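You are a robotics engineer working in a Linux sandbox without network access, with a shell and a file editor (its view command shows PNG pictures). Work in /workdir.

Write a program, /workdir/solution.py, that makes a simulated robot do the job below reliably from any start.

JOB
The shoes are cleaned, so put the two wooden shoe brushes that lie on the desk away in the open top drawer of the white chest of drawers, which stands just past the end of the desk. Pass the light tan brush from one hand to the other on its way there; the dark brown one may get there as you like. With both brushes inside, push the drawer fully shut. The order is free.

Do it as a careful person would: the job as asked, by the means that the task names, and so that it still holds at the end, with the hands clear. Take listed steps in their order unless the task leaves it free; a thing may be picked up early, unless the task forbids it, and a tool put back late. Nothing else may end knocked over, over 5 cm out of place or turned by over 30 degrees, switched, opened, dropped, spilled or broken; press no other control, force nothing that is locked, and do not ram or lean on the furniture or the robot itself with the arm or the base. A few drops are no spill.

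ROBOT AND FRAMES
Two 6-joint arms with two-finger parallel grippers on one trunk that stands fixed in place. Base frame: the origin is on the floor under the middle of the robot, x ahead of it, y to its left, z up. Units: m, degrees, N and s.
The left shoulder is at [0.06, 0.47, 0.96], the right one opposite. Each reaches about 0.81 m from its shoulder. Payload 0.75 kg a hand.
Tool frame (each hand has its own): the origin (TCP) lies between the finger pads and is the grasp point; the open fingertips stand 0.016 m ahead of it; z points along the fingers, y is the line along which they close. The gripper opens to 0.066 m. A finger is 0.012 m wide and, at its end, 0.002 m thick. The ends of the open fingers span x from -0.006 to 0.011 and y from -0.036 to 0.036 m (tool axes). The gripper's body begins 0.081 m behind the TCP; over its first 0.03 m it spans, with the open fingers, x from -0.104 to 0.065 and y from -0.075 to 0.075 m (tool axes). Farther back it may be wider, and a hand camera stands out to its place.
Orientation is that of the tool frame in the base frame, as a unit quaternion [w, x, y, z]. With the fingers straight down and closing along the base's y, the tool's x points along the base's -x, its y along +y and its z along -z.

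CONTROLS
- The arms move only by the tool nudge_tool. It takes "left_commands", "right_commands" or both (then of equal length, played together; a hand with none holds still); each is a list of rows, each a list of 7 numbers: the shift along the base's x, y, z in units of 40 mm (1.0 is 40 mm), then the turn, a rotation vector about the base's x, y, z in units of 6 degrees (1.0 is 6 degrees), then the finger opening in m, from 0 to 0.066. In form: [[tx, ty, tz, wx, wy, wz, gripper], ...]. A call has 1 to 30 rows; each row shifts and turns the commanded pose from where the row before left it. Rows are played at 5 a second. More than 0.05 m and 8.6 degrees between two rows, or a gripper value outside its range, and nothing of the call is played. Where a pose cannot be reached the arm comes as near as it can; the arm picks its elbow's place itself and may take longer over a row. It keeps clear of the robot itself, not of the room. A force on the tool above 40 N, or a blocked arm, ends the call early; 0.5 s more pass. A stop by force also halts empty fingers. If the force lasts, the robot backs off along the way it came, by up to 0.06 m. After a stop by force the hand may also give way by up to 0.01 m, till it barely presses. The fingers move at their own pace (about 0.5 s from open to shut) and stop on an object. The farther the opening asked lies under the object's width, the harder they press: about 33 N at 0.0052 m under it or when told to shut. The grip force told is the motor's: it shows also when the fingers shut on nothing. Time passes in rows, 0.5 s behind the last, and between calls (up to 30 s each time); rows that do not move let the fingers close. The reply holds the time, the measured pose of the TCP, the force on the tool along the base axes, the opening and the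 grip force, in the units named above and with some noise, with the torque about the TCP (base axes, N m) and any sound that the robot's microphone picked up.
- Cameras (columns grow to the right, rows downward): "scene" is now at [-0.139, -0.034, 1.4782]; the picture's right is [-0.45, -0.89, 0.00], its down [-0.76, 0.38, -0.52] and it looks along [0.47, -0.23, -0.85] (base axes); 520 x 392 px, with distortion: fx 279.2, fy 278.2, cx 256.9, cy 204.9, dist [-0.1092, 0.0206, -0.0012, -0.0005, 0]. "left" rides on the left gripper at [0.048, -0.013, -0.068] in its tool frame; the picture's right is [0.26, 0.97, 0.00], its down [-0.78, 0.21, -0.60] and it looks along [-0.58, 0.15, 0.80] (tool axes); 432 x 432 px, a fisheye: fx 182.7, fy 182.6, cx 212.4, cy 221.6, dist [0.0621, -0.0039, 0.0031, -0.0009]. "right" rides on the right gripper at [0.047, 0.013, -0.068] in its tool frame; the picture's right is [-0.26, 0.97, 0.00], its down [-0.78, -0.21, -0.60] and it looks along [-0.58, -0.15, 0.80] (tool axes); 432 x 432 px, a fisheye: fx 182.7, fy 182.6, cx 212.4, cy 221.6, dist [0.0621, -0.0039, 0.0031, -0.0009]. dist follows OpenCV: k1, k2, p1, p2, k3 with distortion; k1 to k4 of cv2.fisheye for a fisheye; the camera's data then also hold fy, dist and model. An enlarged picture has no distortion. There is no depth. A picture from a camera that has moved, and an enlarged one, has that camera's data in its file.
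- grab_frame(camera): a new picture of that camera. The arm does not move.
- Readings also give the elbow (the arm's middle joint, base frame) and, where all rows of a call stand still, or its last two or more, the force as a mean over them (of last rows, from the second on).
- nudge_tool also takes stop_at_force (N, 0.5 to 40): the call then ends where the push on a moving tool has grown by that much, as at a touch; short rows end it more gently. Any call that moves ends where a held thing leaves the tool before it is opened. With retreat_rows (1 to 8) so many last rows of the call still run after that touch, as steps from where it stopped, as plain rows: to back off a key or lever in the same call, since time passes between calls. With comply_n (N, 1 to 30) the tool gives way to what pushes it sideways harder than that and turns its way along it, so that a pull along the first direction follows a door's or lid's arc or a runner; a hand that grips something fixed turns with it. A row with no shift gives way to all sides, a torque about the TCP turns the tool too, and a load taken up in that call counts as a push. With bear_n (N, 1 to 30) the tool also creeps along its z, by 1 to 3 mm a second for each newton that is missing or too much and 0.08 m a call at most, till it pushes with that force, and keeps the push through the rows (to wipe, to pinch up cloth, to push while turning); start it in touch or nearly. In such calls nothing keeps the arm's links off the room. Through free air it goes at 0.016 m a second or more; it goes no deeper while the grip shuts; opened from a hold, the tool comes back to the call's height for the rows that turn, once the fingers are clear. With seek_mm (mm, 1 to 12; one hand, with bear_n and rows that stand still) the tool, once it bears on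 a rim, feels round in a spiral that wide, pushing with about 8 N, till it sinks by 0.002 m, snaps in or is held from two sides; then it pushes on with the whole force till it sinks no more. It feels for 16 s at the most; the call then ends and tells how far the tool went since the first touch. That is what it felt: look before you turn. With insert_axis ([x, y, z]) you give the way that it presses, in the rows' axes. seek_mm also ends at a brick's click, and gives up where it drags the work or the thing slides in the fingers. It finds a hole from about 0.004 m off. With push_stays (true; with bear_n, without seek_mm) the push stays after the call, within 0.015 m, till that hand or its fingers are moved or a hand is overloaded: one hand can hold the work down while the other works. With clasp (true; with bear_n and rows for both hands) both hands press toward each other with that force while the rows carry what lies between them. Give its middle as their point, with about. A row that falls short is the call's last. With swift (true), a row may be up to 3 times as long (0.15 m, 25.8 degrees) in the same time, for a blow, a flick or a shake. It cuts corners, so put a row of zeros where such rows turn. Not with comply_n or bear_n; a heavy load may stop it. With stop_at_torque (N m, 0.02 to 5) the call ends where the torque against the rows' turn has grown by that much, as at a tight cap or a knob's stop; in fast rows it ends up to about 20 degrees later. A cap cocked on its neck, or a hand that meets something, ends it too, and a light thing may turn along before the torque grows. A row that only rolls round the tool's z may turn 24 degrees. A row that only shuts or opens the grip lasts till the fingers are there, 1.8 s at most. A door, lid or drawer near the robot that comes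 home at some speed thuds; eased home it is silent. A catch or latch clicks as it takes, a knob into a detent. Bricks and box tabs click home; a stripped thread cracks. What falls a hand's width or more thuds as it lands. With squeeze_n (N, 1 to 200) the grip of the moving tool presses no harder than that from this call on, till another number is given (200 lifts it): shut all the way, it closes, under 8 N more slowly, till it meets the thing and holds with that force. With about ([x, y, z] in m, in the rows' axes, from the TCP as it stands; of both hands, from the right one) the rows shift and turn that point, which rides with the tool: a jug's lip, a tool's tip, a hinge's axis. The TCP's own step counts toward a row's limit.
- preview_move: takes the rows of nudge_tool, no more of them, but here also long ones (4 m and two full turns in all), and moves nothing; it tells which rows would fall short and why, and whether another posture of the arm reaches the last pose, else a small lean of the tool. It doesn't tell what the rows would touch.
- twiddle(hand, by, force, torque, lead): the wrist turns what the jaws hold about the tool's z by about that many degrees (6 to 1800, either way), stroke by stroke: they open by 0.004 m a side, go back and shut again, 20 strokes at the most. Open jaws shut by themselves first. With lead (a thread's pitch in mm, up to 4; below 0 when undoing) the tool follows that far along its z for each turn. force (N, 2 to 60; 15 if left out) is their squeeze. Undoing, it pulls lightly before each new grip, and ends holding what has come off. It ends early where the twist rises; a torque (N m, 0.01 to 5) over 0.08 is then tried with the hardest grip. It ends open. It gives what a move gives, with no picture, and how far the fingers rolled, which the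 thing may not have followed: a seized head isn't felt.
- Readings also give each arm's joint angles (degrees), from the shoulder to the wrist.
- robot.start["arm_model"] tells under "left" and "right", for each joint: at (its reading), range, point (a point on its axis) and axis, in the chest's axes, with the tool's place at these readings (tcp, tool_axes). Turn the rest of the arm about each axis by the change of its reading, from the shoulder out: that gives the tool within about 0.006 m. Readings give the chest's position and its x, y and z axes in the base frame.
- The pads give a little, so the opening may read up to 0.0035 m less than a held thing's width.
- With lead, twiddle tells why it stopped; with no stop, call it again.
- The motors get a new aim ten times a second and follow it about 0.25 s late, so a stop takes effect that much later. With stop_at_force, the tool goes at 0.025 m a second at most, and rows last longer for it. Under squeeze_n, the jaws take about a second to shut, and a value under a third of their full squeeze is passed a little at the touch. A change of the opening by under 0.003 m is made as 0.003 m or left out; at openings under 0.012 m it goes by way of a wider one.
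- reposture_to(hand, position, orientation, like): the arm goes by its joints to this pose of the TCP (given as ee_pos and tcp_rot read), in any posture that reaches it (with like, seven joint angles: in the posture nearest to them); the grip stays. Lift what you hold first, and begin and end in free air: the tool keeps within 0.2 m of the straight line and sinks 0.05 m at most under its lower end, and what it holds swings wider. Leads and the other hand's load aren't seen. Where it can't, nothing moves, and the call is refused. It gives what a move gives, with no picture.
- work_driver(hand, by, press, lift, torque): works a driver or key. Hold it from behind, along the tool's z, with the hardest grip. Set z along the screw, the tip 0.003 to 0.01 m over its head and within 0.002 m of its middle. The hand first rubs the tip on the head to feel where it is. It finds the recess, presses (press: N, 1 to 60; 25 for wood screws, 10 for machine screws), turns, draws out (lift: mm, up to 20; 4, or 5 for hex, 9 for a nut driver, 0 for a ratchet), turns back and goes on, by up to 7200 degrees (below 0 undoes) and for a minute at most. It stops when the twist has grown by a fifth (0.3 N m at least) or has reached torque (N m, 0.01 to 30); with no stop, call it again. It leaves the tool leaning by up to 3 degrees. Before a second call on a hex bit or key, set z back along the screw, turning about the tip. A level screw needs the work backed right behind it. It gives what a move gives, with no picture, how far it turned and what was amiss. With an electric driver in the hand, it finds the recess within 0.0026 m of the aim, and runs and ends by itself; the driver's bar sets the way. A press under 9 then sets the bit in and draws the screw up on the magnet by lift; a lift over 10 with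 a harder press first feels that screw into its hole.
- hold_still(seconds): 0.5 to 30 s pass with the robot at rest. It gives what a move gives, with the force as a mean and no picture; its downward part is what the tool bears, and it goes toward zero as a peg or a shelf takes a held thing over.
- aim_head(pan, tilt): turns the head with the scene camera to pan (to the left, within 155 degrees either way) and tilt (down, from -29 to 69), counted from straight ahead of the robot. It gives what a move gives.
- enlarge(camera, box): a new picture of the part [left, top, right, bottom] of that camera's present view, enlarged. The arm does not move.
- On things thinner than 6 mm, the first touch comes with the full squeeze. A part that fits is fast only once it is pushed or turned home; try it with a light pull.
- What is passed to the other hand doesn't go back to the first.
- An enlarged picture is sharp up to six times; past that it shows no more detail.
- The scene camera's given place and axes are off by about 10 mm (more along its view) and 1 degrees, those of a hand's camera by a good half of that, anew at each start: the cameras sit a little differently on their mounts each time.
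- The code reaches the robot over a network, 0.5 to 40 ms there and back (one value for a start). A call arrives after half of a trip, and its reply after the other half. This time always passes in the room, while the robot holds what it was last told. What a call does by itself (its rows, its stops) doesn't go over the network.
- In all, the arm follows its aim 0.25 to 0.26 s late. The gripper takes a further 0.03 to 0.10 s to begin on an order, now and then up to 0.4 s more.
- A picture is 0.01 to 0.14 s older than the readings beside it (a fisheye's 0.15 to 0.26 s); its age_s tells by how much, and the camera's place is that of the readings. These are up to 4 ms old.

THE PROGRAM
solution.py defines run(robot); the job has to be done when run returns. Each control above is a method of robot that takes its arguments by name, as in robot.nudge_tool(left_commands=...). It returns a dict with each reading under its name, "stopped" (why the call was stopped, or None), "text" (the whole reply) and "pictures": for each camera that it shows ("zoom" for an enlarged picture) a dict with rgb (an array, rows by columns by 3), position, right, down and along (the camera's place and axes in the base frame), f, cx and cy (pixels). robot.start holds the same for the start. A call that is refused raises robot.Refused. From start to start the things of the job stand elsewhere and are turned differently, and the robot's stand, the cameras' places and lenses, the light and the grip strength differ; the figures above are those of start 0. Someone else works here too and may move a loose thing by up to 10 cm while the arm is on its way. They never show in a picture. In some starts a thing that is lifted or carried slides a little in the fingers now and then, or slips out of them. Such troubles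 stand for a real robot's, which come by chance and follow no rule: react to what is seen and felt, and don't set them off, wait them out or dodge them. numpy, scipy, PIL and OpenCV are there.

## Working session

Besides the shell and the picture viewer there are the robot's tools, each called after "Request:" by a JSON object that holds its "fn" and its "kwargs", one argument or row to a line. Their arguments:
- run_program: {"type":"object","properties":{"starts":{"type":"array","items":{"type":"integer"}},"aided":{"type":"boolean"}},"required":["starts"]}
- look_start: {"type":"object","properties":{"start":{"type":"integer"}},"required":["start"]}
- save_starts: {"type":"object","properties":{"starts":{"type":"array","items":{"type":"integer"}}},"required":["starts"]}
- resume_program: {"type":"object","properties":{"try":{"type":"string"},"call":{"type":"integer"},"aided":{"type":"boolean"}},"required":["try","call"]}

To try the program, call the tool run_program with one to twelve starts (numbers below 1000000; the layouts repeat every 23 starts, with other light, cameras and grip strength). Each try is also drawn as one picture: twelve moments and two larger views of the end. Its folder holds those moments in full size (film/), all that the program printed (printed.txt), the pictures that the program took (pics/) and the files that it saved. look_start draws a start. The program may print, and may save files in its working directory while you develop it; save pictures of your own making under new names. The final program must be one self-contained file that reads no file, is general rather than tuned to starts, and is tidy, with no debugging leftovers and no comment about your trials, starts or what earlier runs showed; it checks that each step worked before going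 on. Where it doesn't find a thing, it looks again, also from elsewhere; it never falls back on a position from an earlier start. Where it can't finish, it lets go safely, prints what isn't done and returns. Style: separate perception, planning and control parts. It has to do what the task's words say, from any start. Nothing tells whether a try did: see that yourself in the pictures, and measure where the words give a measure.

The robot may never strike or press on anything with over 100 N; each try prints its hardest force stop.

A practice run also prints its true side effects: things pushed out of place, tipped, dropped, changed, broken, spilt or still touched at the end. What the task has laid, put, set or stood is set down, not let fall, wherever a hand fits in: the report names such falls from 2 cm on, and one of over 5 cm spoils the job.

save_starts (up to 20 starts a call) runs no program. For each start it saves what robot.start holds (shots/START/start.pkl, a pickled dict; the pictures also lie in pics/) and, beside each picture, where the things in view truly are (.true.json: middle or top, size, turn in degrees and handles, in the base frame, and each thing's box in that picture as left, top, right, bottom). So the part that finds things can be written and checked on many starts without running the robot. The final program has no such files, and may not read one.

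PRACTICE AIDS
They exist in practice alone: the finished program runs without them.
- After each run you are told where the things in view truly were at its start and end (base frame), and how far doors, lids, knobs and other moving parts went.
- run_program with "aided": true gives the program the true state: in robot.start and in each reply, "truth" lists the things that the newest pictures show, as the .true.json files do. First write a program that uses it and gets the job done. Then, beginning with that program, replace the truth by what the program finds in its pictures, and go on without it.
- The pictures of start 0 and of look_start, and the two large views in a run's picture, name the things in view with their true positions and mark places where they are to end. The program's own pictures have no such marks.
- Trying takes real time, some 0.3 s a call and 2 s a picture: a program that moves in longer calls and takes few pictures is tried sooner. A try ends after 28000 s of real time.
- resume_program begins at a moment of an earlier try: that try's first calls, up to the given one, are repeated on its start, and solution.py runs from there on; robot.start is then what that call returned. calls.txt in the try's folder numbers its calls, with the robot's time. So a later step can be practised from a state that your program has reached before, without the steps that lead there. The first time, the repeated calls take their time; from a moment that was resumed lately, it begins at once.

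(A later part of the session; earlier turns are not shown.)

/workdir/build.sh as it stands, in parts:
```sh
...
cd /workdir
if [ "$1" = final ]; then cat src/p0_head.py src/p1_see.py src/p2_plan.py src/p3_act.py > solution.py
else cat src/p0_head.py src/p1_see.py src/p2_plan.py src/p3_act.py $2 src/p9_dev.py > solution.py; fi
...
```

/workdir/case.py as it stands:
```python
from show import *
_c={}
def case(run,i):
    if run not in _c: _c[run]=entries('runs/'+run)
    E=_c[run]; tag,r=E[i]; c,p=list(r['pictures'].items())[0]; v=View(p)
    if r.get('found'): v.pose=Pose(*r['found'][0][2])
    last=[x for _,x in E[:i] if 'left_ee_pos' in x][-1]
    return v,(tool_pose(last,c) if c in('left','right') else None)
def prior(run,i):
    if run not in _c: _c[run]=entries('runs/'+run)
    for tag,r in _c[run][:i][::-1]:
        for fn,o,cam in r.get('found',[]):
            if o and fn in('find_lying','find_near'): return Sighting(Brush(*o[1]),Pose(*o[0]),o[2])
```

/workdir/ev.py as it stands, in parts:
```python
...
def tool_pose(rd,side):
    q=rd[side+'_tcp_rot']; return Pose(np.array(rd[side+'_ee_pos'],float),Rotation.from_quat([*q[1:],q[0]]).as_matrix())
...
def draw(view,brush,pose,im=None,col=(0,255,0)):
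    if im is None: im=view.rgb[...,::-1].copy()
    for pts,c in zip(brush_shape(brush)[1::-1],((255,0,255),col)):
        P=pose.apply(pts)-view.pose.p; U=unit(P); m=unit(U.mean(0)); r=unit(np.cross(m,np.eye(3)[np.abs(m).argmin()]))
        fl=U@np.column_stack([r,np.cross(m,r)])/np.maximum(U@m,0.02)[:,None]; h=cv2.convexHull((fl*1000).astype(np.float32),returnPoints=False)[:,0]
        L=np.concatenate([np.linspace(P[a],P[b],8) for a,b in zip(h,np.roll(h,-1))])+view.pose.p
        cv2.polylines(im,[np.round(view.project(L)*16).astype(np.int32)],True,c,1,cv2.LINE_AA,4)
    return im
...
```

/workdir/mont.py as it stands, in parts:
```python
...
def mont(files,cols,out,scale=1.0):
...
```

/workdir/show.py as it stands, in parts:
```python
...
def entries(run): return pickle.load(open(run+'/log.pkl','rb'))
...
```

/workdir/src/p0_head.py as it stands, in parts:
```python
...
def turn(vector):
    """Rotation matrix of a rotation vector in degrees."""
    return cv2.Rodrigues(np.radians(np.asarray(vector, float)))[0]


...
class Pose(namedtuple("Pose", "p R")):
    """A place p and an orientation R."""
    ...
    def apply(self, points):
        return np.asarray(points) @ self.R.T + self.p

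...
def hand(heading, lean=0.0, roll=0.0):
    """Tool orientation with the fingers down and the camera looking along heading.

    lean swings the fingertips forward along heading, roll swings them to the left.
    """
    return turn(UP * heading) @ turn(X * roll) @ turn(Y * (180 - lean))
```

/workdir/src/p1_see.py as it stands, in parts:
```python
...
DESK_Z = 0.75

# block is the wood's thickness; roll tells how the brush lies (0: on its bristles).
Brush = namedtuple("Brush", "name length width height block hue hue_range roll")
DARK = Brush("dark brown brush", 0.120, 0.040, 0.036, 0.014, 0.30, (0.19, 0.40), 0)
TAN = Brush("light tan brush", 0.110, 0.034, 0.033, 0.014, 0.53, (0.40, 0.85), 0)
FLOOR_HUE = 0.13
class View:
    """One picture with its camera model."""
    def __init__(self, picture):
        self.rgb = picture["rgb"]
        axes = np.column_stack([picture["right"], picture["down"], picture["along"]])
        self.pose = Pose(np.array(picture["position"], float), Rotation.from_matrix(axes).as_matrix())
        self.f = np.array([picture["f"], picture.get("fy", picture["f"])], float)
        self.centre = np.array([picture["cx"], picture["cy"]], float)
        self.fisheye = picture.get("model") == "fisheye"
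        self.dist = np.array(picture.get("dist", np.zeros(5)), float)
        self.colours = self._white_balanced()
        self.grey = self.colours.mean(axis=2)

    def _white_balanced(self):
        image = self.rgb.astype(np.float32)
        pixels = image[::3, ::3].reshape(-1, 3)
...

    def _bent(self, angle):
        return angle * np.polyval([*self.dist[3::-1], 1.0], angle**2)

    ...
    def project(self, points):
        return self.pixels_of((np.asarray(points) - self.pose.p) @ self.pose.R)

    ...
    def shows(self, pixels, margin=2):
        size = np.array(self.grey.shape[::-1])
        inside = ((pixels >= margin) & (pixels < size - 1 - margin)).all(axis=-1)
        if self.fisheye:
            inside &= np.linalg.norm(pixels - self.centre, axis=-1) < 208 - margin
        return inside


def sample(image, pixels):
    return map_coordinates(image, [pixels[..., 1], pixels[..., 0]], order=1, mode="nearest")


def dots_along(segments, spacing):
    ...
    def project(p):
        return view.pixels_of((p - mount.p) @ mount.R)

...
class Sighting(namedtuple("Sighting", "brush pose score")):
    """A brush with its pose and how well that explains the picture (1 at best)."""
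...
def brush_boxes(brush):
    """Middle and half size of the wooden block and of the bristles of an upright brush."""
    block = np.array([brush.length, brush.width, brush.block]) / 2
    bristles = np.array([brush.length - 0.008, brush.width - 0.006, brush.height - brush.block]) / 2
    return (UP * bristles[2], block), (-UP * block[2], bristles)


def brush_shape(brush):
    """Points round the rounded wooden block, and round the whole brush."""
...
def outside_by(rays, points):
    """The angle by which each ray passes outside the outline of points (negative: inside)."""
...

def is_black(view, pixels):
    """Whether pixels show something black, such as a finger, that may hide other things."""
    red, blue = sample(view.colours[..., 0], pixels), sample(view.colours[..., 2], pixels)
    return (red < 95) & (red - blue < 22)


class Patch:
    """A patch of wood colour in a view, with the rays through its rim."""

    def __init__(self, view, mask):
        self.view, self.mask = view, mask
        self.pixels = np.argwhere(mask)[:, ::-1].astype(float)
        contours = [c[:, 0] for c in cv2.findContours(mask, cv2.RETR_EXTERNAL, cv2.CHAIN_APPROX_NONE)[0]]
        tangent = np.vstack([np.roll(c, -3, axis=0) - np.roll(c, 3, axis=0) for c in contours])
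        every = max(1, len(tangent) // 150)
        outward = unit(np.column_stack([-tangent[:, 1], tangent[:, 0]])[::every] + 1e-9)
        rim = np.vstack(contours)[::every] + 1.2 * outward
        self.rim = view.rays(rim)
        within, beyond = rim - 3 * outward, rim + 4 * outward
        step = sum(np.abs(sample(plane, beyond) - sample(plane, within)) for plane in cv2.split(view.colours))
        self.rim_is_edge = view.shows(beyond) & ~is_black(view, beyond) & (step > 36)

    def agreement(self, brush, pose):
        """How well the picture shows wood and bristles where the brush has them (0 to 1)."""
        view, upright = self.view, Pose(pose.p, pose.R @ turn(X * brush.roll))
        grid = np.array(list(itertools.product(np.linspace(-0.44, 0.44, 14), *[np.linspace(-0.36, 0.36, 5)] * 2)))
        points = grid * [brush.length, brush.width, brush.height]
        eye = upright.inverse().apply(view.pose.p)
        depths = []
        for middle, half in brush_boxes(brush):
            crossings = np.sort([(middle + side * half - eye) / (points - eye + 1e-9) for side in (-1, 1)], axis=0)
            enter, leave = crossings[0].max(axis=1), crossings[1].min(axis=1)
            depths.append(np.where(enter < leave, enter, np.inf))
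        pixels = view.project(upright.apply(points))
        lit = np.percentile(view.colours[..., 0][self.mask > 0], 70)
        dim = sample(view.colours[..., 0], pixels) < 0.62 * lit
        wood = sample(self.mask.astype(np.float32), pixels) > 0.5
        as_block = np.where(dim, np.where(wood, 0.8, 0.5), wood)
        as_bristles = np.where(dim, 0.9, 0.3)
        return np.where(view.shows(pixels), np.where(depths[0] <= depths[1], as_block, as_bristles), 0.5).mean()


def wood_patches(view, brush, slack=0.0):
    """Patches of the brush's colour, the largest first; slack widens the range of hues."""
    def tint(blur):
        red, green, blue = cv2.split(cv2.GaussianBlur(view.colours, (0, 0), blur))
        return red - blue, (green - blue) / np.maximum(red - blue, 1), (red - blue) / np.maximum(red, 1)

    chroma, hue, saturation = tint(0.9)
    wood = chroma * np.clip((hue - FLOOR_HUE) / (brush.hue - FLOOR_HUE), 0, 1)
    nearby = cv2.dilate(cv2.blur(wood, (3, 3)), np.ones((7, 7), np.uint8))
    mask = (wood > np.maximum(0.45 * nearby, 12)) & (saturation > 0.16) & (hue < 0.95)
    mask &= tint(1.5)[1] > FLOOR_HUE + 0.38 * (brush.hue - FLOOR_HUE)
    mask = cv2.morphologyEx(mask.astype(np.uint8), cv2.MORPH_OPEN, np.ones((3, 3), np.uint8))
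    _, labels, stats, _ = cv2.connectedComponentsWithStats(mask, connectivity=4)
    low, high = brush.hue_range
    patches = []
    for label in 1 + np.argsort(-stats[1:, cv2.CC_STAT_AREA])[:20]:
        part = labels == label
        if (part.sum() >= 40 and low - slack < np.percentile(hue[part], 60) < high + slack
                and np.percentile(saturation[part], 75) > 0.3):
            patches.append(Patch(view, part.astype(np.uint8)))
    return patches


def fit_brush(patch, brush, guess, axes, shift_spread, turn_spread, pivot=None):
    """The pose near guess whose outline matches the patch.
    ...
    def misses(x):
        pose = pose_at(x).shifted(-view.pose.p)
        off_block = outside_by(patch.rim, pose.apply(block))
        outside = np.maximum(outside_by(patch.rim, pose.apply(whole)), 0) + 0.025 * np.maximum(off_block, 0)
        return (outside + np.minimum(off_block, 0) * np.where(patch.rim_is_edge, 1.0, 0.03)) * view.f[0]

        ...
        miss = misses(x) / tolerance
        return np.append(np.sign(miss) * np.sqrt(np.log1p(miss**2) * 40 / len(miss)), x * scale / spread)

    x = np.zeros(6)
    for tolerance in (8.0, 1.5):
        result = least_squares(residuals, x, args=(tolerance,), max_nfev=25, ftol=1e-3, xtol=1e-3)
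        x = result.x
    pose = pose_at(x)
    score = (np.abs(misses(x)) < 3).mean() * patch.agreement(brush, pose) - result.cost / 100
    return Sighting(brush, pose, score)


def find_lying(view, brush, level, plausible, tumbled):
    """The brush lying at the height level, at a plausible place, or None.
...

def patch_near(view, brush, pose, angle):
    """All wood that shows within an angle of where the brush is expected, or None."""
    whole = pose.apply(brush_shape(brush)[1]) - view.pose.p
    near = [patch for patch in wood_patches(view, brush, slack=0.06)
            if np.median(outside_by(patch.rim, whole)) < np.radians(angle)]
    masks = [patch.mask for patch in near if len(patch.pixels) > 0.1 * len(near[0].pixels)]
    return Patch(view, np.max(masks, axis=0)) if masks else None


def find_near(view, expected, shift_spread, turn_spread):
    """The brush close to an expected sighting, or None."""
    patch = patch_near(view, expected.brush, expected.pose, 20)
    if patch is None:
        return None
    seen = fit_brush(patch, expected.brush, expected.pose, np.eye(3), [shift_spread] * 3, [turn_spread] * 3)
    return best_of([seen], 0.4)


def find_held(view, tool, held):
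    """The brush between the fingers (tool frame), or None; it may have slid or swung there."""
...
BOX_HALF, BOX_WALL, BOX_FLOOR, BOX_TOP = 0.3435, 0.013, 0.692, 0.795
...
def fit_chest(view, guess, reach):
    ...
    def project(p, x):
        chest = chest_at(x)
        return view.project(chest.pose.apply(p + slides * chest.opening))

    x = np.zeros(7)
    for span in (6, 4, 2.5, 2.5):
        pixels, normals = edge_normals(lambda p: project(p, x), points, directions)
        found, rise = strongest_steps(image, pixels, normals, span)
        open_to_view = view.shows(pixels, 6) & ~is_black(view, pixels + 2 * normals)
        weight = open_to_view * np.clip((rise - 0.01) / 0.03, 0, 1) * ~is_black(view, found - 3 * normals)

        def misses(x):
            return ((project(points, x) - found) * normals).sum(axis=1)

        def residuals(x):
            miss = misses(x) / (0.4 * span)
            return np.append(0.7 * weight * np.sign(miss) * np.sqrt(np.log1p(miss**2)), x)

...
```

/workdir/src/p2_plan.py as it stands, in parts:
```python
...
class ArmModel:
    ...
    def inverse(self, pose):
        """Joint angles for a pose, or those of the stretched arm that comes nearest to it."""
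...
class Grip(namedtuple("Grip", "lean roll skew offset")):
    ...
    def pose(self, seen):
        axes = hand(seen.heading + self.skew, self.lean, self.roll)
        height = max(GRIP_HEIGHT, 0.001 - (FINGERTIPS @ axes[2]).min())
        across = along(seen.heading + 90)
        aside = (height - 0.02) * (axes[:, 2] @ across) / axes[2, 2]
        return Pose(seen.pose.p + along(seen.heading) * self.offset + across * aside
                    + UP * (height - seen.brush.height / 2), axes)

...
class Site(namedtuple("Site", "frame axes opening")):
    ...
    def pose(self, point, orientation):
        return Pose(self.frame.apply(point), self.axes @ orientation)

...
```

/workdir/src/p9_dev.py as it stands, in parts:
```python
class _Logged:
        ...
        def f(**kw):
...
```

View /workdir/v/a.png

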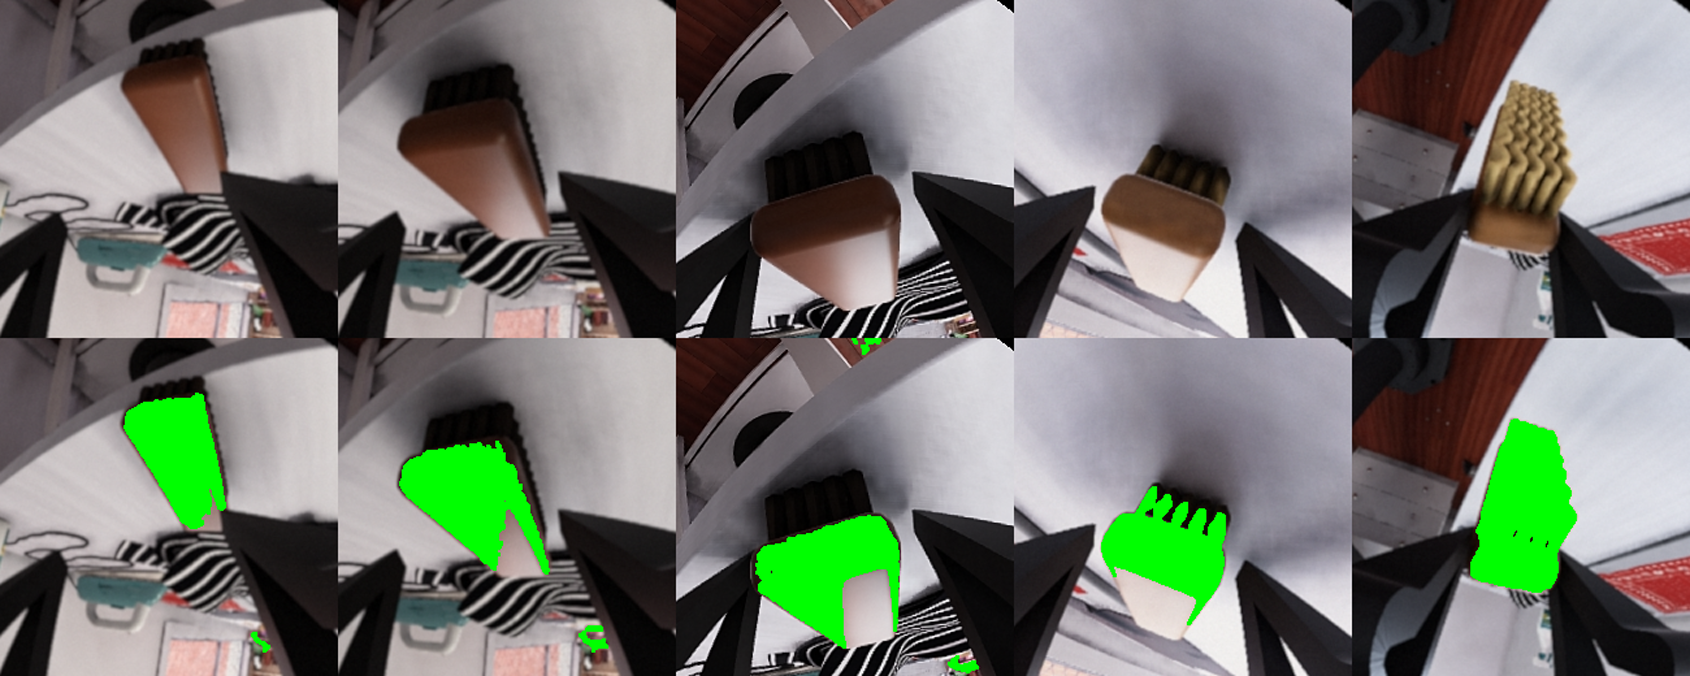

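```bash
cd /workdir && python3 - <<'E'
p='src/p1_see.py'; s=open(p).read()
s=s.replace('''def wood_patches(view, brush, slack=0.0):''','''def with_glare(view, part):
    """The mask part together with the bright pixels within its outline, where varnish glares."""
    contour = np.vstack(cv2.findContours(part.astype(np.uint8), cv2.RETR_EXTERNAL, cv2.CHAIN_APPROX_NONE)[0])
    hull = cv2.fillConvexPoly(np.zeros(part.shape, np.uint8), cv2.convexHull(contour), 1)
    rows, columns = np.nonzero(hull & ~part & (view.grey > np.median(view.grey[part])))
    rays = view.rays(np.column_stack([columns, rows]))
    glare = np.zeros_like(hull)
    glare[rows, columns] = outside_by(rays, view.rays(contour[:, 0])) < 0
    return part | cv2.morphologyEx(glare, cv2.MORPH_OPEN, np.ones((3, 3), np.uint8))


def wood_patches(view, brush, slack=0.0):''')
s=s.replace("patches.append(Patch(view, part.astype(np.uint8)))","patches.append(Patch(view, with_glare(view, part)))")
open(p,'w').write(s)
E
cat > t.py <<'E'
from case import *
ims=[];ms=[]
for run,i,b in (('012_start12',32,DARK),('012_start12',69,DARK),('012_start20',43,DARK),('012_start14',74,TAN),('012_start0',80,TAN)):
    v,T=case(run,i); im=v.rgb[...,::-1].copy(); m=im.copy()
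    for p in wood_patches(v,b,0.06): m[p.mask>0]=(0,255,0)
    pr=prior(run,i)
    if i!=80:
        p=patch_near(v,b,pr.pose,20); s=fit_brush(p,b,pr.pose,np.eye(3),[.005]*3,[3]*3); print(run,i,pr.pose.p.round(3),s.pose.p.round(3),round(s.score,2),round(p.agreement(b,s.pose),2))
        l=find_lying(v,b,.75,lambda p:True,False); print('    lying',l and (l.pose.p.round(3),round(l.score,2)))
        draw(v,b,s.pose,im)
    else:
        held=Sighting(b,Pose(hand(0,40).T@np.array([0.033,0,-0.0065]),hand(0,40).T),1); p=patch_near(v,b,T@held.pose,35)
        for swing in (0,30,-30,60,-60,90,-90):
            g=T@Pose(np.zeros(3),turn(Y*swing))@held.pose
            s=fit_brush(p,b,g,T.R,(0.006,0.003,0.006),(4,15,4),T.p); L=T.inverse()@s.pose
            print(swing,round(s.score,2),round(p.agreement(b,s.pose),2),L.inverse().p.round(3),round(np.degrees(np.arctan2(L.R[2,0],-L.R[0,0]))))
            if swing==90: draw(v,b,s.pose,im)
    ims.append(im[40:300,90:350]); ms.append(m[40:300,90:350])
mont(ims+ms,5,'v/a.png',1.3)
E
python3 t.py
```

```text
012_start12 32 [ 0.735 -0.357  0.763] [ 0.731 -0.354  0.758] 0.81 0.88
    lying (array([ 0.734, -0.342,  0.756]), np.float64(0.91))
012_start12 69 [ 0.71  -0.321  0.757] [ 0.71  -0.32   0.759] 0.87 0.92
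    lying (array([ 0.711, -0.319,  0.759]), np.float64(0.86))
012_start20 43 [ 0.635 -0.335  0.76 ] [ 0.633 -0.333  0.762] 0.9 0.94
    lying (array([ 0.633, -0.333,  0.762]), np.float64(0.9))
012_start14 74 [0.726 0.341 0.77 ] [0.724 0.341 0.769] 0.79 0.81
    lying (array([0.724, 0.341, 0.768]), np.float64(0.82))
0 0.58 0.83 [-0.004 -0.001  0.012] 50
30 0.33 0.4 [-0.043 -0.001  0.018] 102
-30 0.55 0.83 [-0.004 -0.001  0.012] 50
60 0.36 0.4 [-0.045 -0.001  0.017] 105
-60 -0.14 0.49 [-0.006 -0.001  0.01 ] -21
90 0.22 0.4 [-0.032 -0.001  0.008] 122
-90 -0.15 0.48 [-0.005 -0.001  0.005] -33
```

View /workdir/v/a.png

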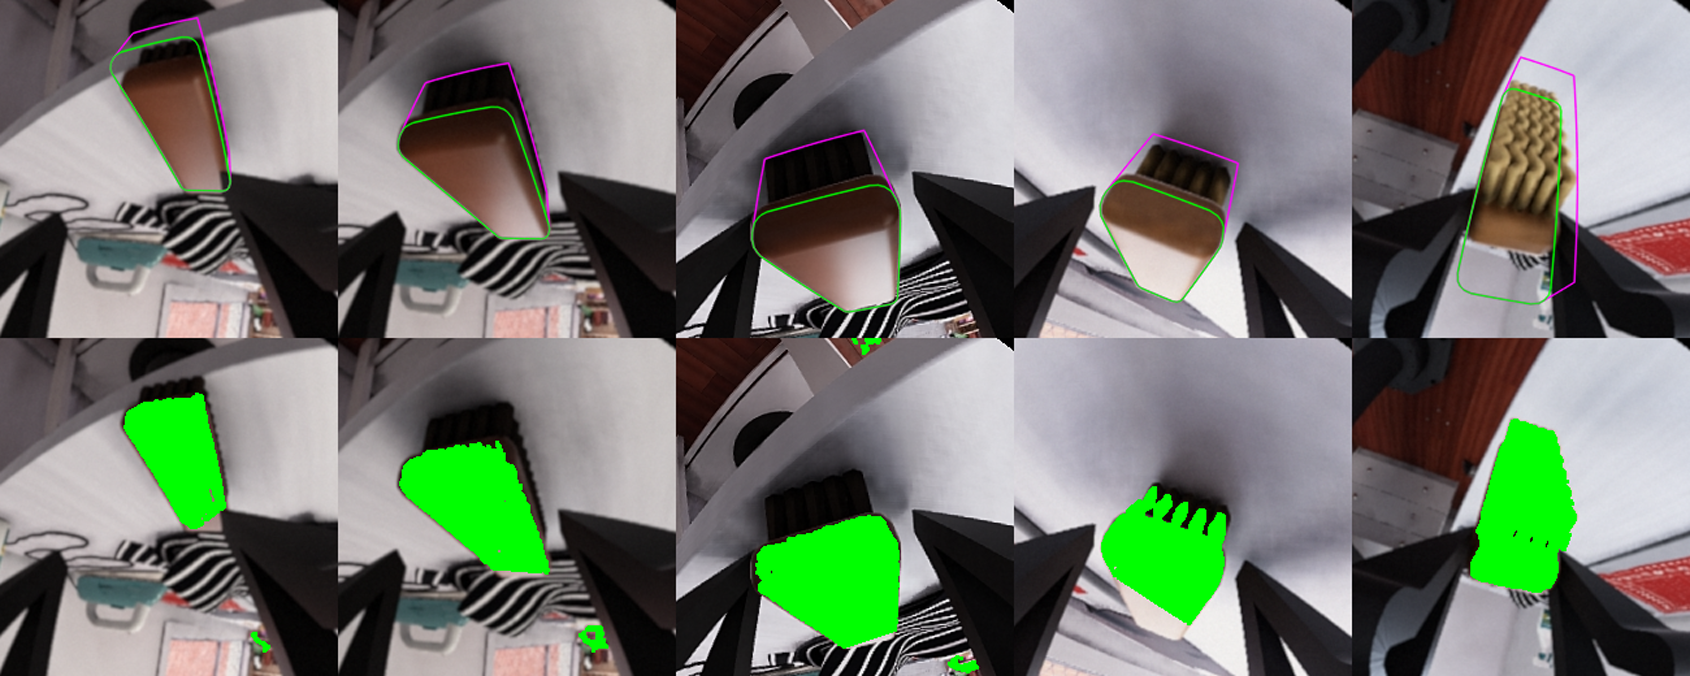

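```bash
cd /workdir && python3 - <<'E'
p='src/p1_see.py'; s=open(p).read()
a=s.index('    def agreement(self, brush, pose):'); b=s.index('def with_glare')
s=s[:a]+'''    def agreement(self, brush, pose):
        """How well the picture shows wood and bristles where the brush has them (0 to 1)."""
        view, upright = self.view, Pose(pose.p, pose.R @ turn(X * brush.roll))
        outline = np.clip(view.project(pose.apply(brush_shape(brush)[1])), 0, view.grey.shape[::-1])
        pixels = np.stack(np.meshgrid(*np.linspace(outline.min(axis=0), outline.max(axis=0), 30).T), -1).reshape(-1, 2)
        eye, rays = upright.inverse().apply(view.pose.p), view.rays(pixels) @ upright.R
        depths = []
        for middle, half in brush_boxes(brush):
            crossings = np.sort([(middle + side * (half - 0.002) - eye) / (rays + 1e-9) for side in (-1, 1)], axis=0)
            enter, leave = crossings[0].max(axis=1), crossings[1].min(axis=1)
            depths.append(np.where((enter < leave) & (leave > 0), enter, np.inf))
        lit = np.percentile(view.colours[..., 0][self.mask > 0], 70)
        dim = sample(view.colours[..., 0], pixels) < 0.62 * lit
        wood = sample(self.mask.astype(np.float32), pixels) > 0.5
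        as_block = np.where(dim, np.where(wood, 0.85, 0.5), wood)
        as_bristles = np.where(dim, 0.9, np.where(wood, 0.75 if brush.pale else 0.2, 0.1))
        covered = np.isfinite(np.minimum(*depths)) & view.shows(pixels)
        return np.where(depths[0] <= depths[1], as_block, as_bristles)[covered].sum() / max(covered.sum(), 1)


'''+s[b:]
s=s.replace('''# block is the wood's thickness; roll tells how the brush lies (0: on its bristles).
Brush = namedtuple("Brush", "name length width height block hue hue_range roll")
DARK = Brush("dark brown brush", 0.120, 0.040, 0.036, 0.014, 0.30, (0.19, 0.40), 0)
TAN = Brush("light tan brush", 0.110, 0.034, 0.033, 0.014, 0.53, (0.40, 0.85), 0)''','''# block is the wood's thickness, pale tells that the bristles have the wood's colour, and roll
# tells how the brush lies (0: on its bristles).
Brush = namedtuple("Brush", "name length width height block hue hue_range roll pale", defaults=[False])
DARK = Brush("dark brown brush", 0.120, 0.040, 0.036, 0.014, 0.30, (0.19, 0.40), 0, False)
TAN = Brush("light tan brush", 0.110, 0.034, 0.033, 0.014, 0.53, (0.40, 0.85), 0, True)''')
open(p,'w').write(s)
E
python3 t.py
cat > re_eval.py <<'E'
"""re-run the perception calls of logged runs with the present code"""
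from case import *
import sys
from multiprocessing import Pool
def one(run):
    E=entries('runs/'+run); out=[]; known={}; last=None; prev={}
    for i,(tag,r) in enumerate(E):
        if 'left_ee_pos' in r: last=r
        for fn,o,cam in r.get('found',[]):
            if fn=='find_chest' or not o: continue
            c,p=list(r['pictures'].items())[0]; v=View(p); v.pose=Pose(*cam); b=Brush(*o[1]); b=(DARK if b.name==DARK.name else TAN)._replace(roll=b.roll); P=Pose(*o[0])
            if fn=='find_lying':
                lvl=BOX_FLOOR if 'drawer' in tag else DESK_Z
                s=find_lying(v,b._replace(roll=0),lvl,lambda q:np.linalg.norm((q-P.p)[:2])<0.15,True)
            elif fn=='find_near': s=find_near(v,Sighting(b,P,1),0.005,3)
            else: s=find_held(v,tool_pose(last,c),Sighting(b,P,1))
            out.append((run,i,fn,tag.split(':')[1][5:25],b.name[:4],o[2],s and s.score,s and s.brush.roll,s and np.linalg.norm(s.pose.p-P.p)*1000))
    return out
if __name__=='__main__':
    runs=[r.split('/')[1] for a in sys.argv[1:] for r in sorted(glob.glob('runs/'+a))]
    R=sum(Pool(8).map(one,runs),[]); import collections; G=collections.defaultdict(list)
    for r in R:
        G[r[2:5]].append(r)
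        if r[6] is None or r[7] or r[8]>5 or r[6]<0.65: print(*[round(x,2) if isinstance(x,float) else x for x in r])
    for k,g in sorted(G.items()): print(k,len(g),'old',np.percentile([x[5] for x in g],(0,50)).round(2),'new',np.percentile([x[6] or 0 for x in g],(0,10,50)).round(2))
E
nproc; time python3 re_eval.py '011*' '012*'
```

```text
012_start12 32 [ 0.735 -0.357  0.763] [ 0.731 -0.354  0.758] 0.71 0.78
    lying (array([ 0.734, -0.342,  0.756]), np.float64(0.87))
012_start12 69 [ 0.71  -0.321  0.757] [ 0.71  -0.32   0.759] 0.88 0.92
    lying (array([ 0.711, -0.319,  0.759]), np.float64(0.86))
012_start20 43 [ 0.635 -0.335  0.76 ] [ 0.633 -0.333  0.762] 0.87 0.9
    lying (array([ 0.633, -0.333,  0.762]), np.float64(0.87))
012_start14 74 [0.726 0.341 0.77 ] [0.724 0.341 0.769] 0.81 0.84
    lying (array([0.724, 0.341, 0.768]), np.float64(0.83))
0 0.34 0.58 [-0.004 -0.001  0.012] 50
30 0.74 0.81 [-0.043 -0.001  0.018] 102
-30 0.3 0.58 [-0.004 -0.001  0.012] 50
60 0.76 0.8 [-0.045 -0.001  0.017] 105
-60 -0.12 0.53 [-0.006 -0.001  0.01 ] -21
90 0.39 0.6 [-0.032 -0.001  0.008] 122
-90 -0.16 0.48 [-0.005 -0.001  0.005] -33
2
011_start3 77 find_held check_hold<pick ligh 0.64 0.79 0 7.36
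012_start0 80 find_held check_hold<pick ligh 0.53 0.47 0 0.64
012_start0 83 find_held check_hold<put_back ligh 0.66 0.47 0 0.67
012_start0 91 find_held check_hold<put_back ligh 0.52 0.49 0 0.3
012_start0 99 find_held check_hold<put_back ligh 0.57 0.44 0 2.29
012_start0 107 find_held check_hold<put_back ligh 0.61 0.49 0 0.88
012_start0 115 find_held check_hold<put_back ligh 0.59 0.48 0 0.75
012_start0 123 find_held check_hold<put_back ligh 0.54 0.5 0 0.74
012_start0 131 find_held check_hold<put_back ligh 0.54 0.49 0 0.49
012_start0 139 find_held check_hold<put_back ligh 0.55 0.5 0 0.43
012_start0 147 find_held check_hold<put_back ligh 0.58 0.5 0 0.49
012_start0 155 find_held check_hold<put_back ligh 0.54 0.49 0 0.36
012_start0 163 find_held check_hold<put_back ligh 0.59 0.52 0 0.05
012_start0 171 find_held check_hold<put_back ligh 0.56 0.5 0 0.63
012_start12 32 find_lying straddle<turn_on_des dark 0.74 0.87 0 5.75
012_start12 41 find_lying straddle<turn_on_des dark 0.76 0.72 0 14.2
012_start12 50 find_lying straddle<turn_on_des dark 0.7 0.75 0 12.74
012_start12 78 find_lying straddle<turn_on_des dark 0.64 0.92 0 12.57
012_start12 91 find_lying straddle<turn_on_des dark 0.6 0.92 0 10.58
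012_start12 118 find_lying straddle<turn_on_des dark 0.63 0.91 0 8.97
012_start12 144 find_near straddle<pick ligh 0.77 None None None
('find_held', 'check_hold<pass_to_r', 'ligh') 9 old [0.88 0.91] new [0.76 0.78 0.86]
('find_held', 'check_hold<pick', 'dark') 9 old [0.63 0.9 ] new [0.72 0.84 0.92]
('find_held', 'check_hold<pick', 'ligh') 9 old [0.53 0.89] new [0.47 0.72 0.83]
('find_held', 'check_hold<put_back', 'ligh') 12 old [0.52 0.56] new [0.44 0.47 0.49]
('find_held', 'check_hold<stow', 'dark') 10 old [0.72 0.86] new [0.84 0.87 0.89]
('find_held', 'check_hold<stow', 'ligh') 9 old [0.88 0.96] new [0.83 0.9  0.96]
('find_lying', '_views<search_desk<s', 'dark') 12 old [0.88 0.93] new [0.79 0.82 0.86]
('find_lying', '_views<search_desk<s', 'ligh') 12 old [0.78 0.9 ] new [0.68 0.79 0.85]
('find_lying', 'spot_in_drawer<stow', 'dark') 10 old [0.99 0.99] new [0.97 0.97 0.98]
('find_lying', 'spot_in_drawer<stow', 'ligh') 9 old [0.98 0.98] new [0.97 0.97 0.98]
('find_lying', 'straddle<pick', 'dark') 24 old [0.71 0.98] new [0.92 0.95 0.97]
('find_lying', 'straddle<pick', 'ligh') 31 old [0.68 0.97] new [0.89 0.94 0.96]
('find_lying', 'straddle<turn_on_des', 'dark') 16 old [0.6  0.86] new [0.72 0.81 0.93]
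('find_lying', 'straddle<turn_on_des', 'ligh') 18 old [0.92 0.97] new [0.92 0.92 0.96]
('find_lying', 'survey<pick', 'dark') 28 old [0.94 0.96] new [0.93 0.93 0.95]
('find_lying', 'survey<pick', 'ligh') 28 old [0.95 0.97] new [0.94 0.94 0.95]
('find_near', 'offered<pass_to_righ', 'ligh') 35 old [0.87 0.95] new [0.93 0.95 0.96]
('find_near', 'straddle<pick', 'dark') 10 old [0.45 0.94] new [0.86 0.91 0.93]
('find_near', 'straddle<pick', 'ligh') 10 old [0.53 0.94] new [0.   0.79 0.92]
('find_near', 'straddle<turn_on_des', 'ligh') 1 old [0.92 0.92] new [0.92 0.92 0.92]
real	0m21.560s
user	0m40.330s
sys	0m1.891s
```

```bash
cd /workdir && cat > t.py <<'E'
from case import *
ims=[];ms=[]
for run,i,b in (('012_start12',144,TAN),('012_start12',41,DARK),('012_start12',50,DARK),('011_start3',77,TAN),('012_start12',55,DARK)):
    v,T=case(run,i); im=v.rgb[...,::-1].copy(); m=im.copy()
    for p in wood_patches(v,b,0.06):
        m[p.mask>0]=(0,255,0)
        for u,e in zip(v.project(v.pose.p+p.rim),p.rim_is_edge): cv2.circle(m,tuple(u.round().astype(int)),1,(0,0,255) if e else (255,0,0),-1)
    pr=prior(run,i); b=b._replace(roll=0)
    if i!=77:
        p=patch_near(v,b,pr.pose,20)
        if p:
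            s=fit_brush(p,b,pr.pose,np.eye(3),[.005]*3,[3]*3); print(run,i,pr.pose.p.round(3),s.pose.p.round(3),round(s.score,2),round(p.agreement(b,s.pose),2))
        l=find_lying(v,b,.75,lambda p:True,False); print('    lying',l and (l.pose.p.round(3),round(l.score,2)))
        if l: draw(v,b,l.pose,im)
    else:
        held=Sighting(b,Pose(hand(0,40).T@np.array([0.033,0,-0.0065]),hand(0,40).T),1)
        s=find_held(v,T,held); L=s.pose; print(s.score,L.inverse().p.round(3),round(np.degrees(np.arctan2(L.R[2,0],-L.R[0,0])))); draw(v,b,T@s.pose,im)
    ims.append(im[40:300,90:350]); ms.append(m[40:300,90:350])
mont(ims+ms,5,'v/a.png',1.3)
E
python3 t.py
```

```text
012_start12 144 [0.58  0.587 0.756] [0.58  0.584 0.758] -0.09 0.87
    lying (array([0.614, 0.802, 0.776]), np.float64(0.62))
012_start12 41 [ 0.736 -0.355  0.762] [ 0.732 -0.353  0.757] 0.7 0.79
    lying (array([ 0.732, -0.353,  0.757]), np.float64(0.72))
012_start12 50 [ 0.735 -0.354  0.762] [ 0.732 -0.353  0.758] 0.74 0.8
    lying (array([ 0.733, -0.351,  0.757]), np.float64(0.75))
0.7974047326733883 [-0.03  -0.     0.004] 43
012_start12 55 [ 0.737 -0.34   0.753] [ 0.732 -0.338  0.761] -0.68 0.25
    lying None
```

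View /workdir/v/a.png

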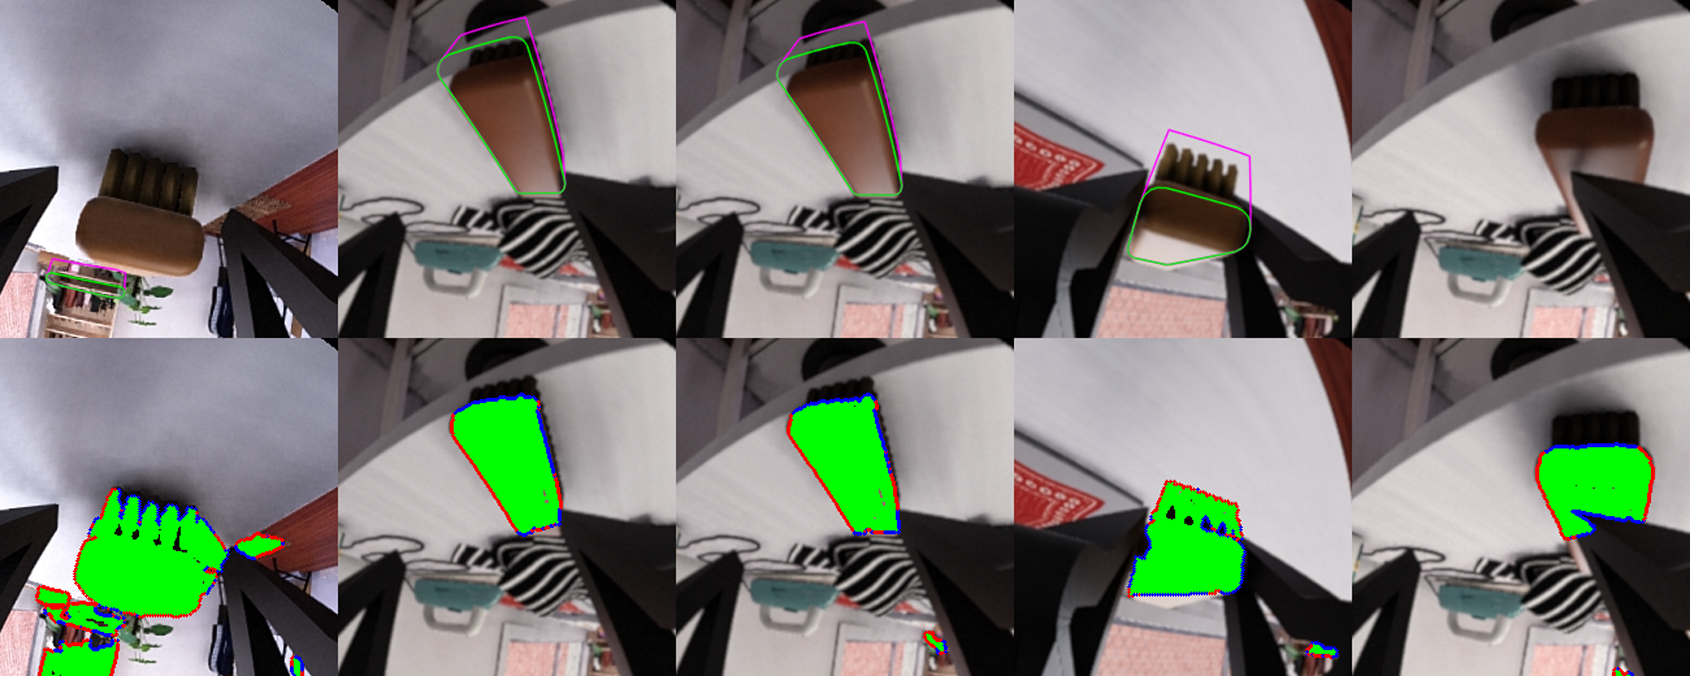

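```bash
cd /workdir && python3 - <<'E'
p='src/p1_see.py'; s=open(p).read()
s=s.replace('''        self.grey = self.colours.mean(axis=2)

''','''        self.grey = self.colours.mean(axis=2)
        self.robot_parts = self._robot_parts()

''')
s=s.replace('''    def _bent(self, angle):''','''    def _robot_parts(self):
        """A mask of the stout black shapes that reach in from the picture's border."""
        red, _, blue = cv2.split(cv2.GaussianBlur(self.colours, (0, 0), 1))
        black = ((red < 95) & (red - blue < 22)).astype(np.uint8)
        _, labels = cv2.connectedComponents(cv2.morphologyEx(black, cv2.MORPH_OPEN, np.ones((7, 7), np.uint8)))
        border = np.concatenate([labels[0], labels[-1], labels[:, 0], labels[:, -1]])
        stout = np.isin(labels, border[border > 0]).astype(np.uint8)
        return (black & cv2.dilate(stout, np.ones((21, 21), np.uint8))).astype(np.float32)

    def _bent(self, angle):''')
s=s.replace('''        return inside


def sample''','''        return inside

    def is_hidden(self, pixels):
        return sample(self.robot_parts, pixels) > 0.3


def sample''')
a=s.index('def is_black('); b=s.index('class Patch:')
s=s[:a]+s[b:]
s=s.replace("~is_black(view, beyond)","~view.is_hidden(beyond)").replace("~is_black(view, pixels + 2 * normals)","~view.is_hidden(pixels + 2 * normals)").replace("~is_black(view, found - 3 * normals)","~view.is_hidden(found - 3 * normals)")
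a=s.index('def patch_near('); b=s.index('def find_near(')
s=s[:a]+'''def patch_near(view, brush, pose, angle):
    """The largest patch within an angle of the expected brush, with all others on it, or None."""
    whole = pose.apply(brush_shape(brush)[1]) - view.pose.p
    masks = []
    for patch in wood_patches(view, brush, slack=0.06):
        if np.median(outside_by(patch.rim, whole)) < (0 if masks else np.radians(angle)):
            masks.append(patch.mask)
    return Patch(view, np.max(masks, axis=0)) if masks else None


'''+s[b:]
open(p,'w').write(s)
E
grep -n is_black src/*; python3 t.py; time python3 re_eval.py '011*' '012*' | grep -v put_back
```

```text
012_start12 144 [0.58  0.587 0.756] [0.58  0.583 0.757] 0.72 0.88
    lying (array([0.616, 0.806, 0.776]), np.float64(0.59))
012_start12 41 [ 0.736 -0.355  0.762] [ 0.732 -0.353  0.757] 0.7 0.79
    lying (array([ 0.732, -0.353,  0.757]), np.float64(0.72))
012_start12 50 [ 0.735 -0.354  0.762] [ 0.732 -0.353  0.758] 0.74 0.8
    lying (array([ 0.732, -0.352,  0.757]), np.float64(0.75))
0.7984141118215741 [-0.03  -0.     0.004] 43
012_start12 55 [ 0.737 -0.34   0.753] [ 0.733 -0.339  0.76 ] -0.68 0.25
    lying None
011_start3 77 find_held check_hold<pick ligh 0.64 0.79 0 7.36
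012_start0 80 find_held check_hold<pick ligh 0.53 0.47 0 0.63
012_start12 41 find_lying straddle<turn_on_des dark 0.76 0.72 0 14.01
012_start12 50 find_lying straddle<turn_on_des dark 0.7 0.75 0 12.96
012_start12 78 find_lying straddle<turn_on_des dark 0.64 0.92 0 11.35
012_start12 91 find_lying straddle<turn_on_des dark 0.6 0.92 0 9.48
012_start12 118 find_lying straddle<turn_on_des dark 0.63 0.92 0 7.49
('find_held', 'check_hold<pass_to_r', 'ligh') 9 old [0.88 0.91] new [0.76 0.78 0.86]
('find_held', 'check_hold<pick', 'dark') 9 old [0.63 0.9 ] new [0.71 0.84 0.92]
('find_held', 'check_hold<pick', 'ligh') 9 old [0.53 0.89] new [0.47 0.72 0.84]
('find_held', 'check_hold<stow', 'dark') 10 old [0.72 0.86] new [0.84 0.87 0.9 ]
('find_held', 'check_hold<stow', 'ligh') 9 old [0.88 0.96] new [0.83 0.9  0.96]
('find_lying', '_views<search_desk<s', 'dark') 12 old [0.88 0.93] new [0.79 0.82 0.86]
('find_lying', '_views<search_desk<s', 'ligh') 12 old [0.78 0.9 ] new [0.68 0.79 0.85]
('find_lying', 'spot_in_drawer<stow', 'dark') 10 old [0.99 0.99] new [0.97 0.97 0.98]
('find_lying', 'spot_in_drawer<stow', 'ligh') 9 old [0.98 0.98] new [0.97 0.97 0.98]
('find_lying', 'straddle<pick', 'dark') 24 old [0.71 0.98] new [0.92 0.95 0.97]
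('find_lying', 'straddle<pick', 'ligh') 31 old [0.68 0.97] new [0.89 0.94 0.96]
('find_lying', 'straddle<turn_on_des', 'dark') 16 old [0.6  0.86] new [0.72 0.82 0.93]
('find_lying', 'straddle<turn_on_des', 'ligh') 18 old [0.92 0.97] new [0.92 0.92 0.96]
('find_lying', 'survey<pick', 'dark') 28 old [0.94 0.96] new [0.93 0.93 0.95]
('find_lying', 'survey<pick', 'ligh') 28 old [0.95 0.97] new [0.94 0.94 0.95]
('find_near', 'offered<pass_to_righ', 'ligh') 35 old [0.87 0.95] new [0.93 0.95 0.96]
('find_near', 'straddle<pick', 'dark') 10 old [0.45 0.94] new [0.84 0.9  0.93]
('find_near', 'straddle<pick', 'ligh') 10 old [0.53 0.94] new [0.72 0.87 0.92]
('find_near', 'straddle<turn_on_des', 'ligh') 1 old [0.92 0.92] new [0.92 0.92 0.92]
real	0m22.522s
user	0m42.760s
sys	0m1.011s
```

View /workdir/v/a.png

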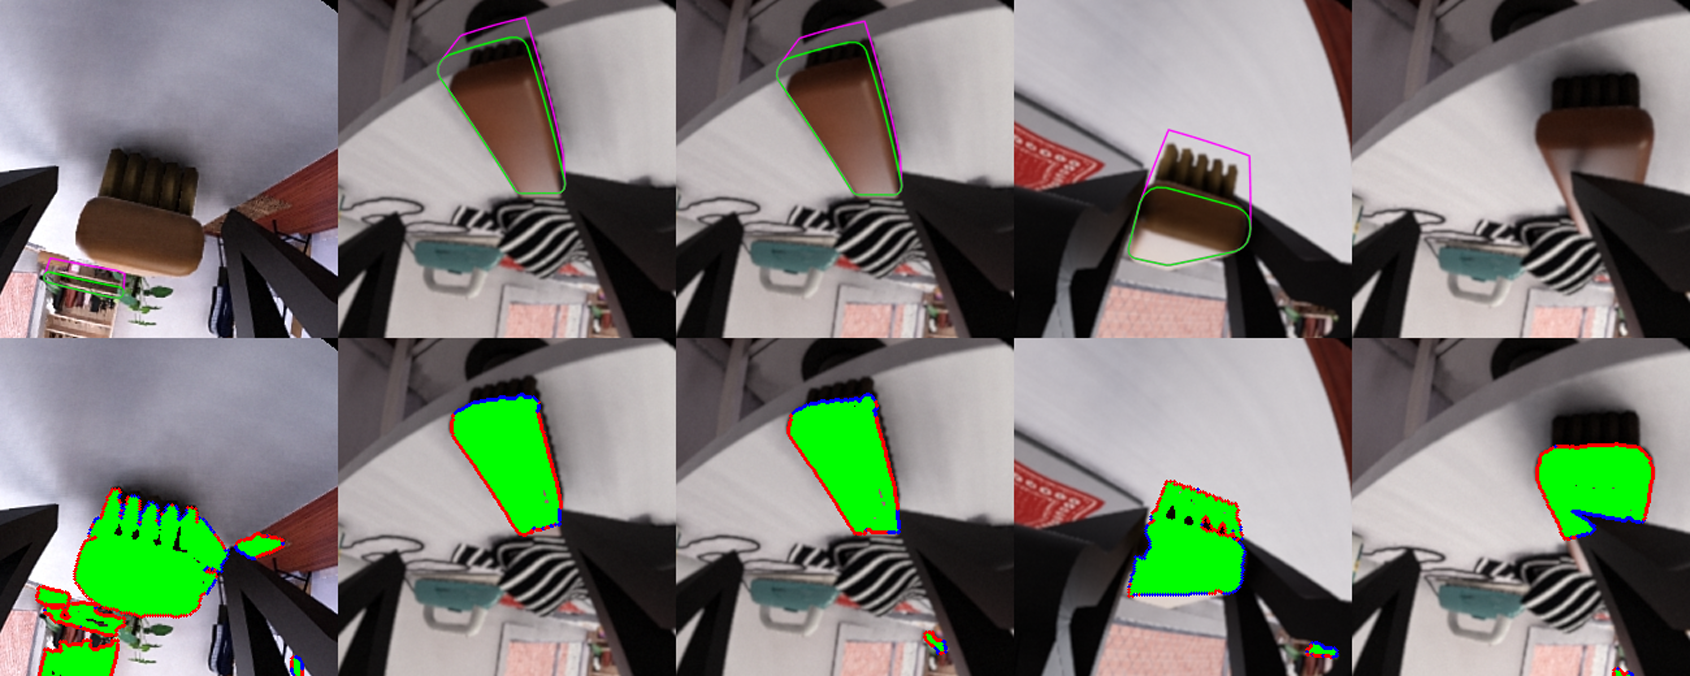

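```bash
cd /workdir && python3 - <<'E'
p='src/p1_see.py'; s=open(p).read()
s=s.replace("np.where(patch.rim_is_edge, 1.0, 0.03)) * view.f[0]","np.where(patch.rim_is_edge, 1.0, 0.12)) * view.f[0]")
s=s.replace('''    score = (np.abs(misses(x)) < 3).mean() * patch.agreement(brush, pose) - result.cost / 100
    return Sighting(brush, pose, score)''','''    matched = np.where(patch.rim_is_edge, np.abs(misses(x)), misses(x)) < 3
    return Sighting(brush, pose, matched.mean() * patch.agreement(brush, pose) - result.cost / 150)''')
open(p,'w').write(s)
E
python3 t.py; time python3 re_eval.py '011*' '012*' | grep -v put_back
```

```text
012_start12 144 [0.58  0.587 0.756] [0.58  0.584 0.757] 0.75 0.89
    lying (array([0.616, 0.806, 0.776]), np.float64(0.61))
012_start12 41 [ 0.736 -0.355  0.762] [ 0.733 -0.348  0.757] 0.8 0.88
    lying (array([ 0.736, -0.341,  0.754]), np.float64(0.89))
012_start12 50 [ 0.735 -0.354  0.762] [ 0.733 -0.348  0.757] 0.84 0.89
    lying (array([ 0.736, -0.342,  0.754]), np.float64(0.92))
0.8208691210570503 [-0.031 -0.001  0.004] 44
012_start12 55 [ 0.737 -0.34   0.753] [ 0.733 -0.339  0.761] -0.43 0.24
    lying None
011_start3 77 find_held check_hold<pick ligh 0.64 0.81 0 7.08
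012_start0 80 find_held check_hold<pick ligh 0.53 0.47 0 0.71
012_start12 78 find_lying straddle<turn_on_des dark 0.64 0.93 0 11.37
012_start12 91 find_lying straddle<turn_on_des dark 0.6 0.93 0 9.48
012_start12 118 find_lying straddle<turn_on_des dark 0.63 0.93 0 7.49
('find_held', 'check_hold<pass_to_r', 'ligh') 9 old [0.88 0.91] new [0.81 0.82 0.86]
('find_held', 'check_hold<pick', 'dark') 9 old [0.63 0.9 ] new [0.76 0.85 0.93]
('find_held', 'check_hold<pick', 'ligh') 9 old [0.53 0.89] new [0.47 0.74 0.86]
('find_held', 'check_hold<stow', 'dark') 10 old [0.72 0.86] new [0.79 0.82 0.9 ]
('find_held', 'check_hold<stow', 'ligh') 9 old [0.88 0.96] new [0.8  0.9  0.96]
('find_lying', '_views<search_desk<s', 'dark') 12 old [0.88 0.93] new [0.79 0.82 0.86]
('find_lying', '_views<search_desk<s', 'ligh') 12 old [0.78 0.9 ] new [0.68 0.79 0.85]
('find_lying', 'spot_in_drawer<stow', 'dark') 10 old [0.99 0.99] new [0.98 0.98 0.98]
('find_lying', 'spot_in_drawer<stow', 'ligh') 9 old [0.98 0.98] new [0.98 0.98 0.98]
('find_lying', 'straddle<pick', 'dark') 24 old [0.71 0.98] new [0.94 0.95 0.98]
('find_lying', 'straddle<pick', 'ligh') 31 old [0.68 0.97] new [0.9  0.95 0.96]
('find_lying', 'straddle<turn_on_des', 'dark') 16 old [0.6  0.86] new [0.89 0.91 0.94]
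('find_lying', 'straddle<turn_on_des', 'ligh') 18 old [0.92 0.97] new [0.93 0.93 0.96]
('find_lying', 'survey<pick', 'dark') 28 old [0.94 0.96] new [0.93 0.94 0.95]
('find_lying', 'survey<pick', 'ligh') 28 old [0.95 0.97] new [0.94 0.95 0.95]
('find_near', 'offered<pass_to_righ', 'ligh') 35 old [0.87 0.95] new [0.94 0.95 0.96]
('find_near', 'straddle<pick', 'dark') 10 old [0.45 0.94] new [0.87 0.92 0.94]
('find_near', 'straddle<pick', 'ligh') 10 old [0.53 0.94] new [0.75 0.88 0.92]
('find_near', 'straddle<turn_on_des', 'ligh') 1 old [0.92 0.92] new [0.93 0.93 0.93]
real	0m22.491s
user	0m42.647s
sys	0m1.011s
```

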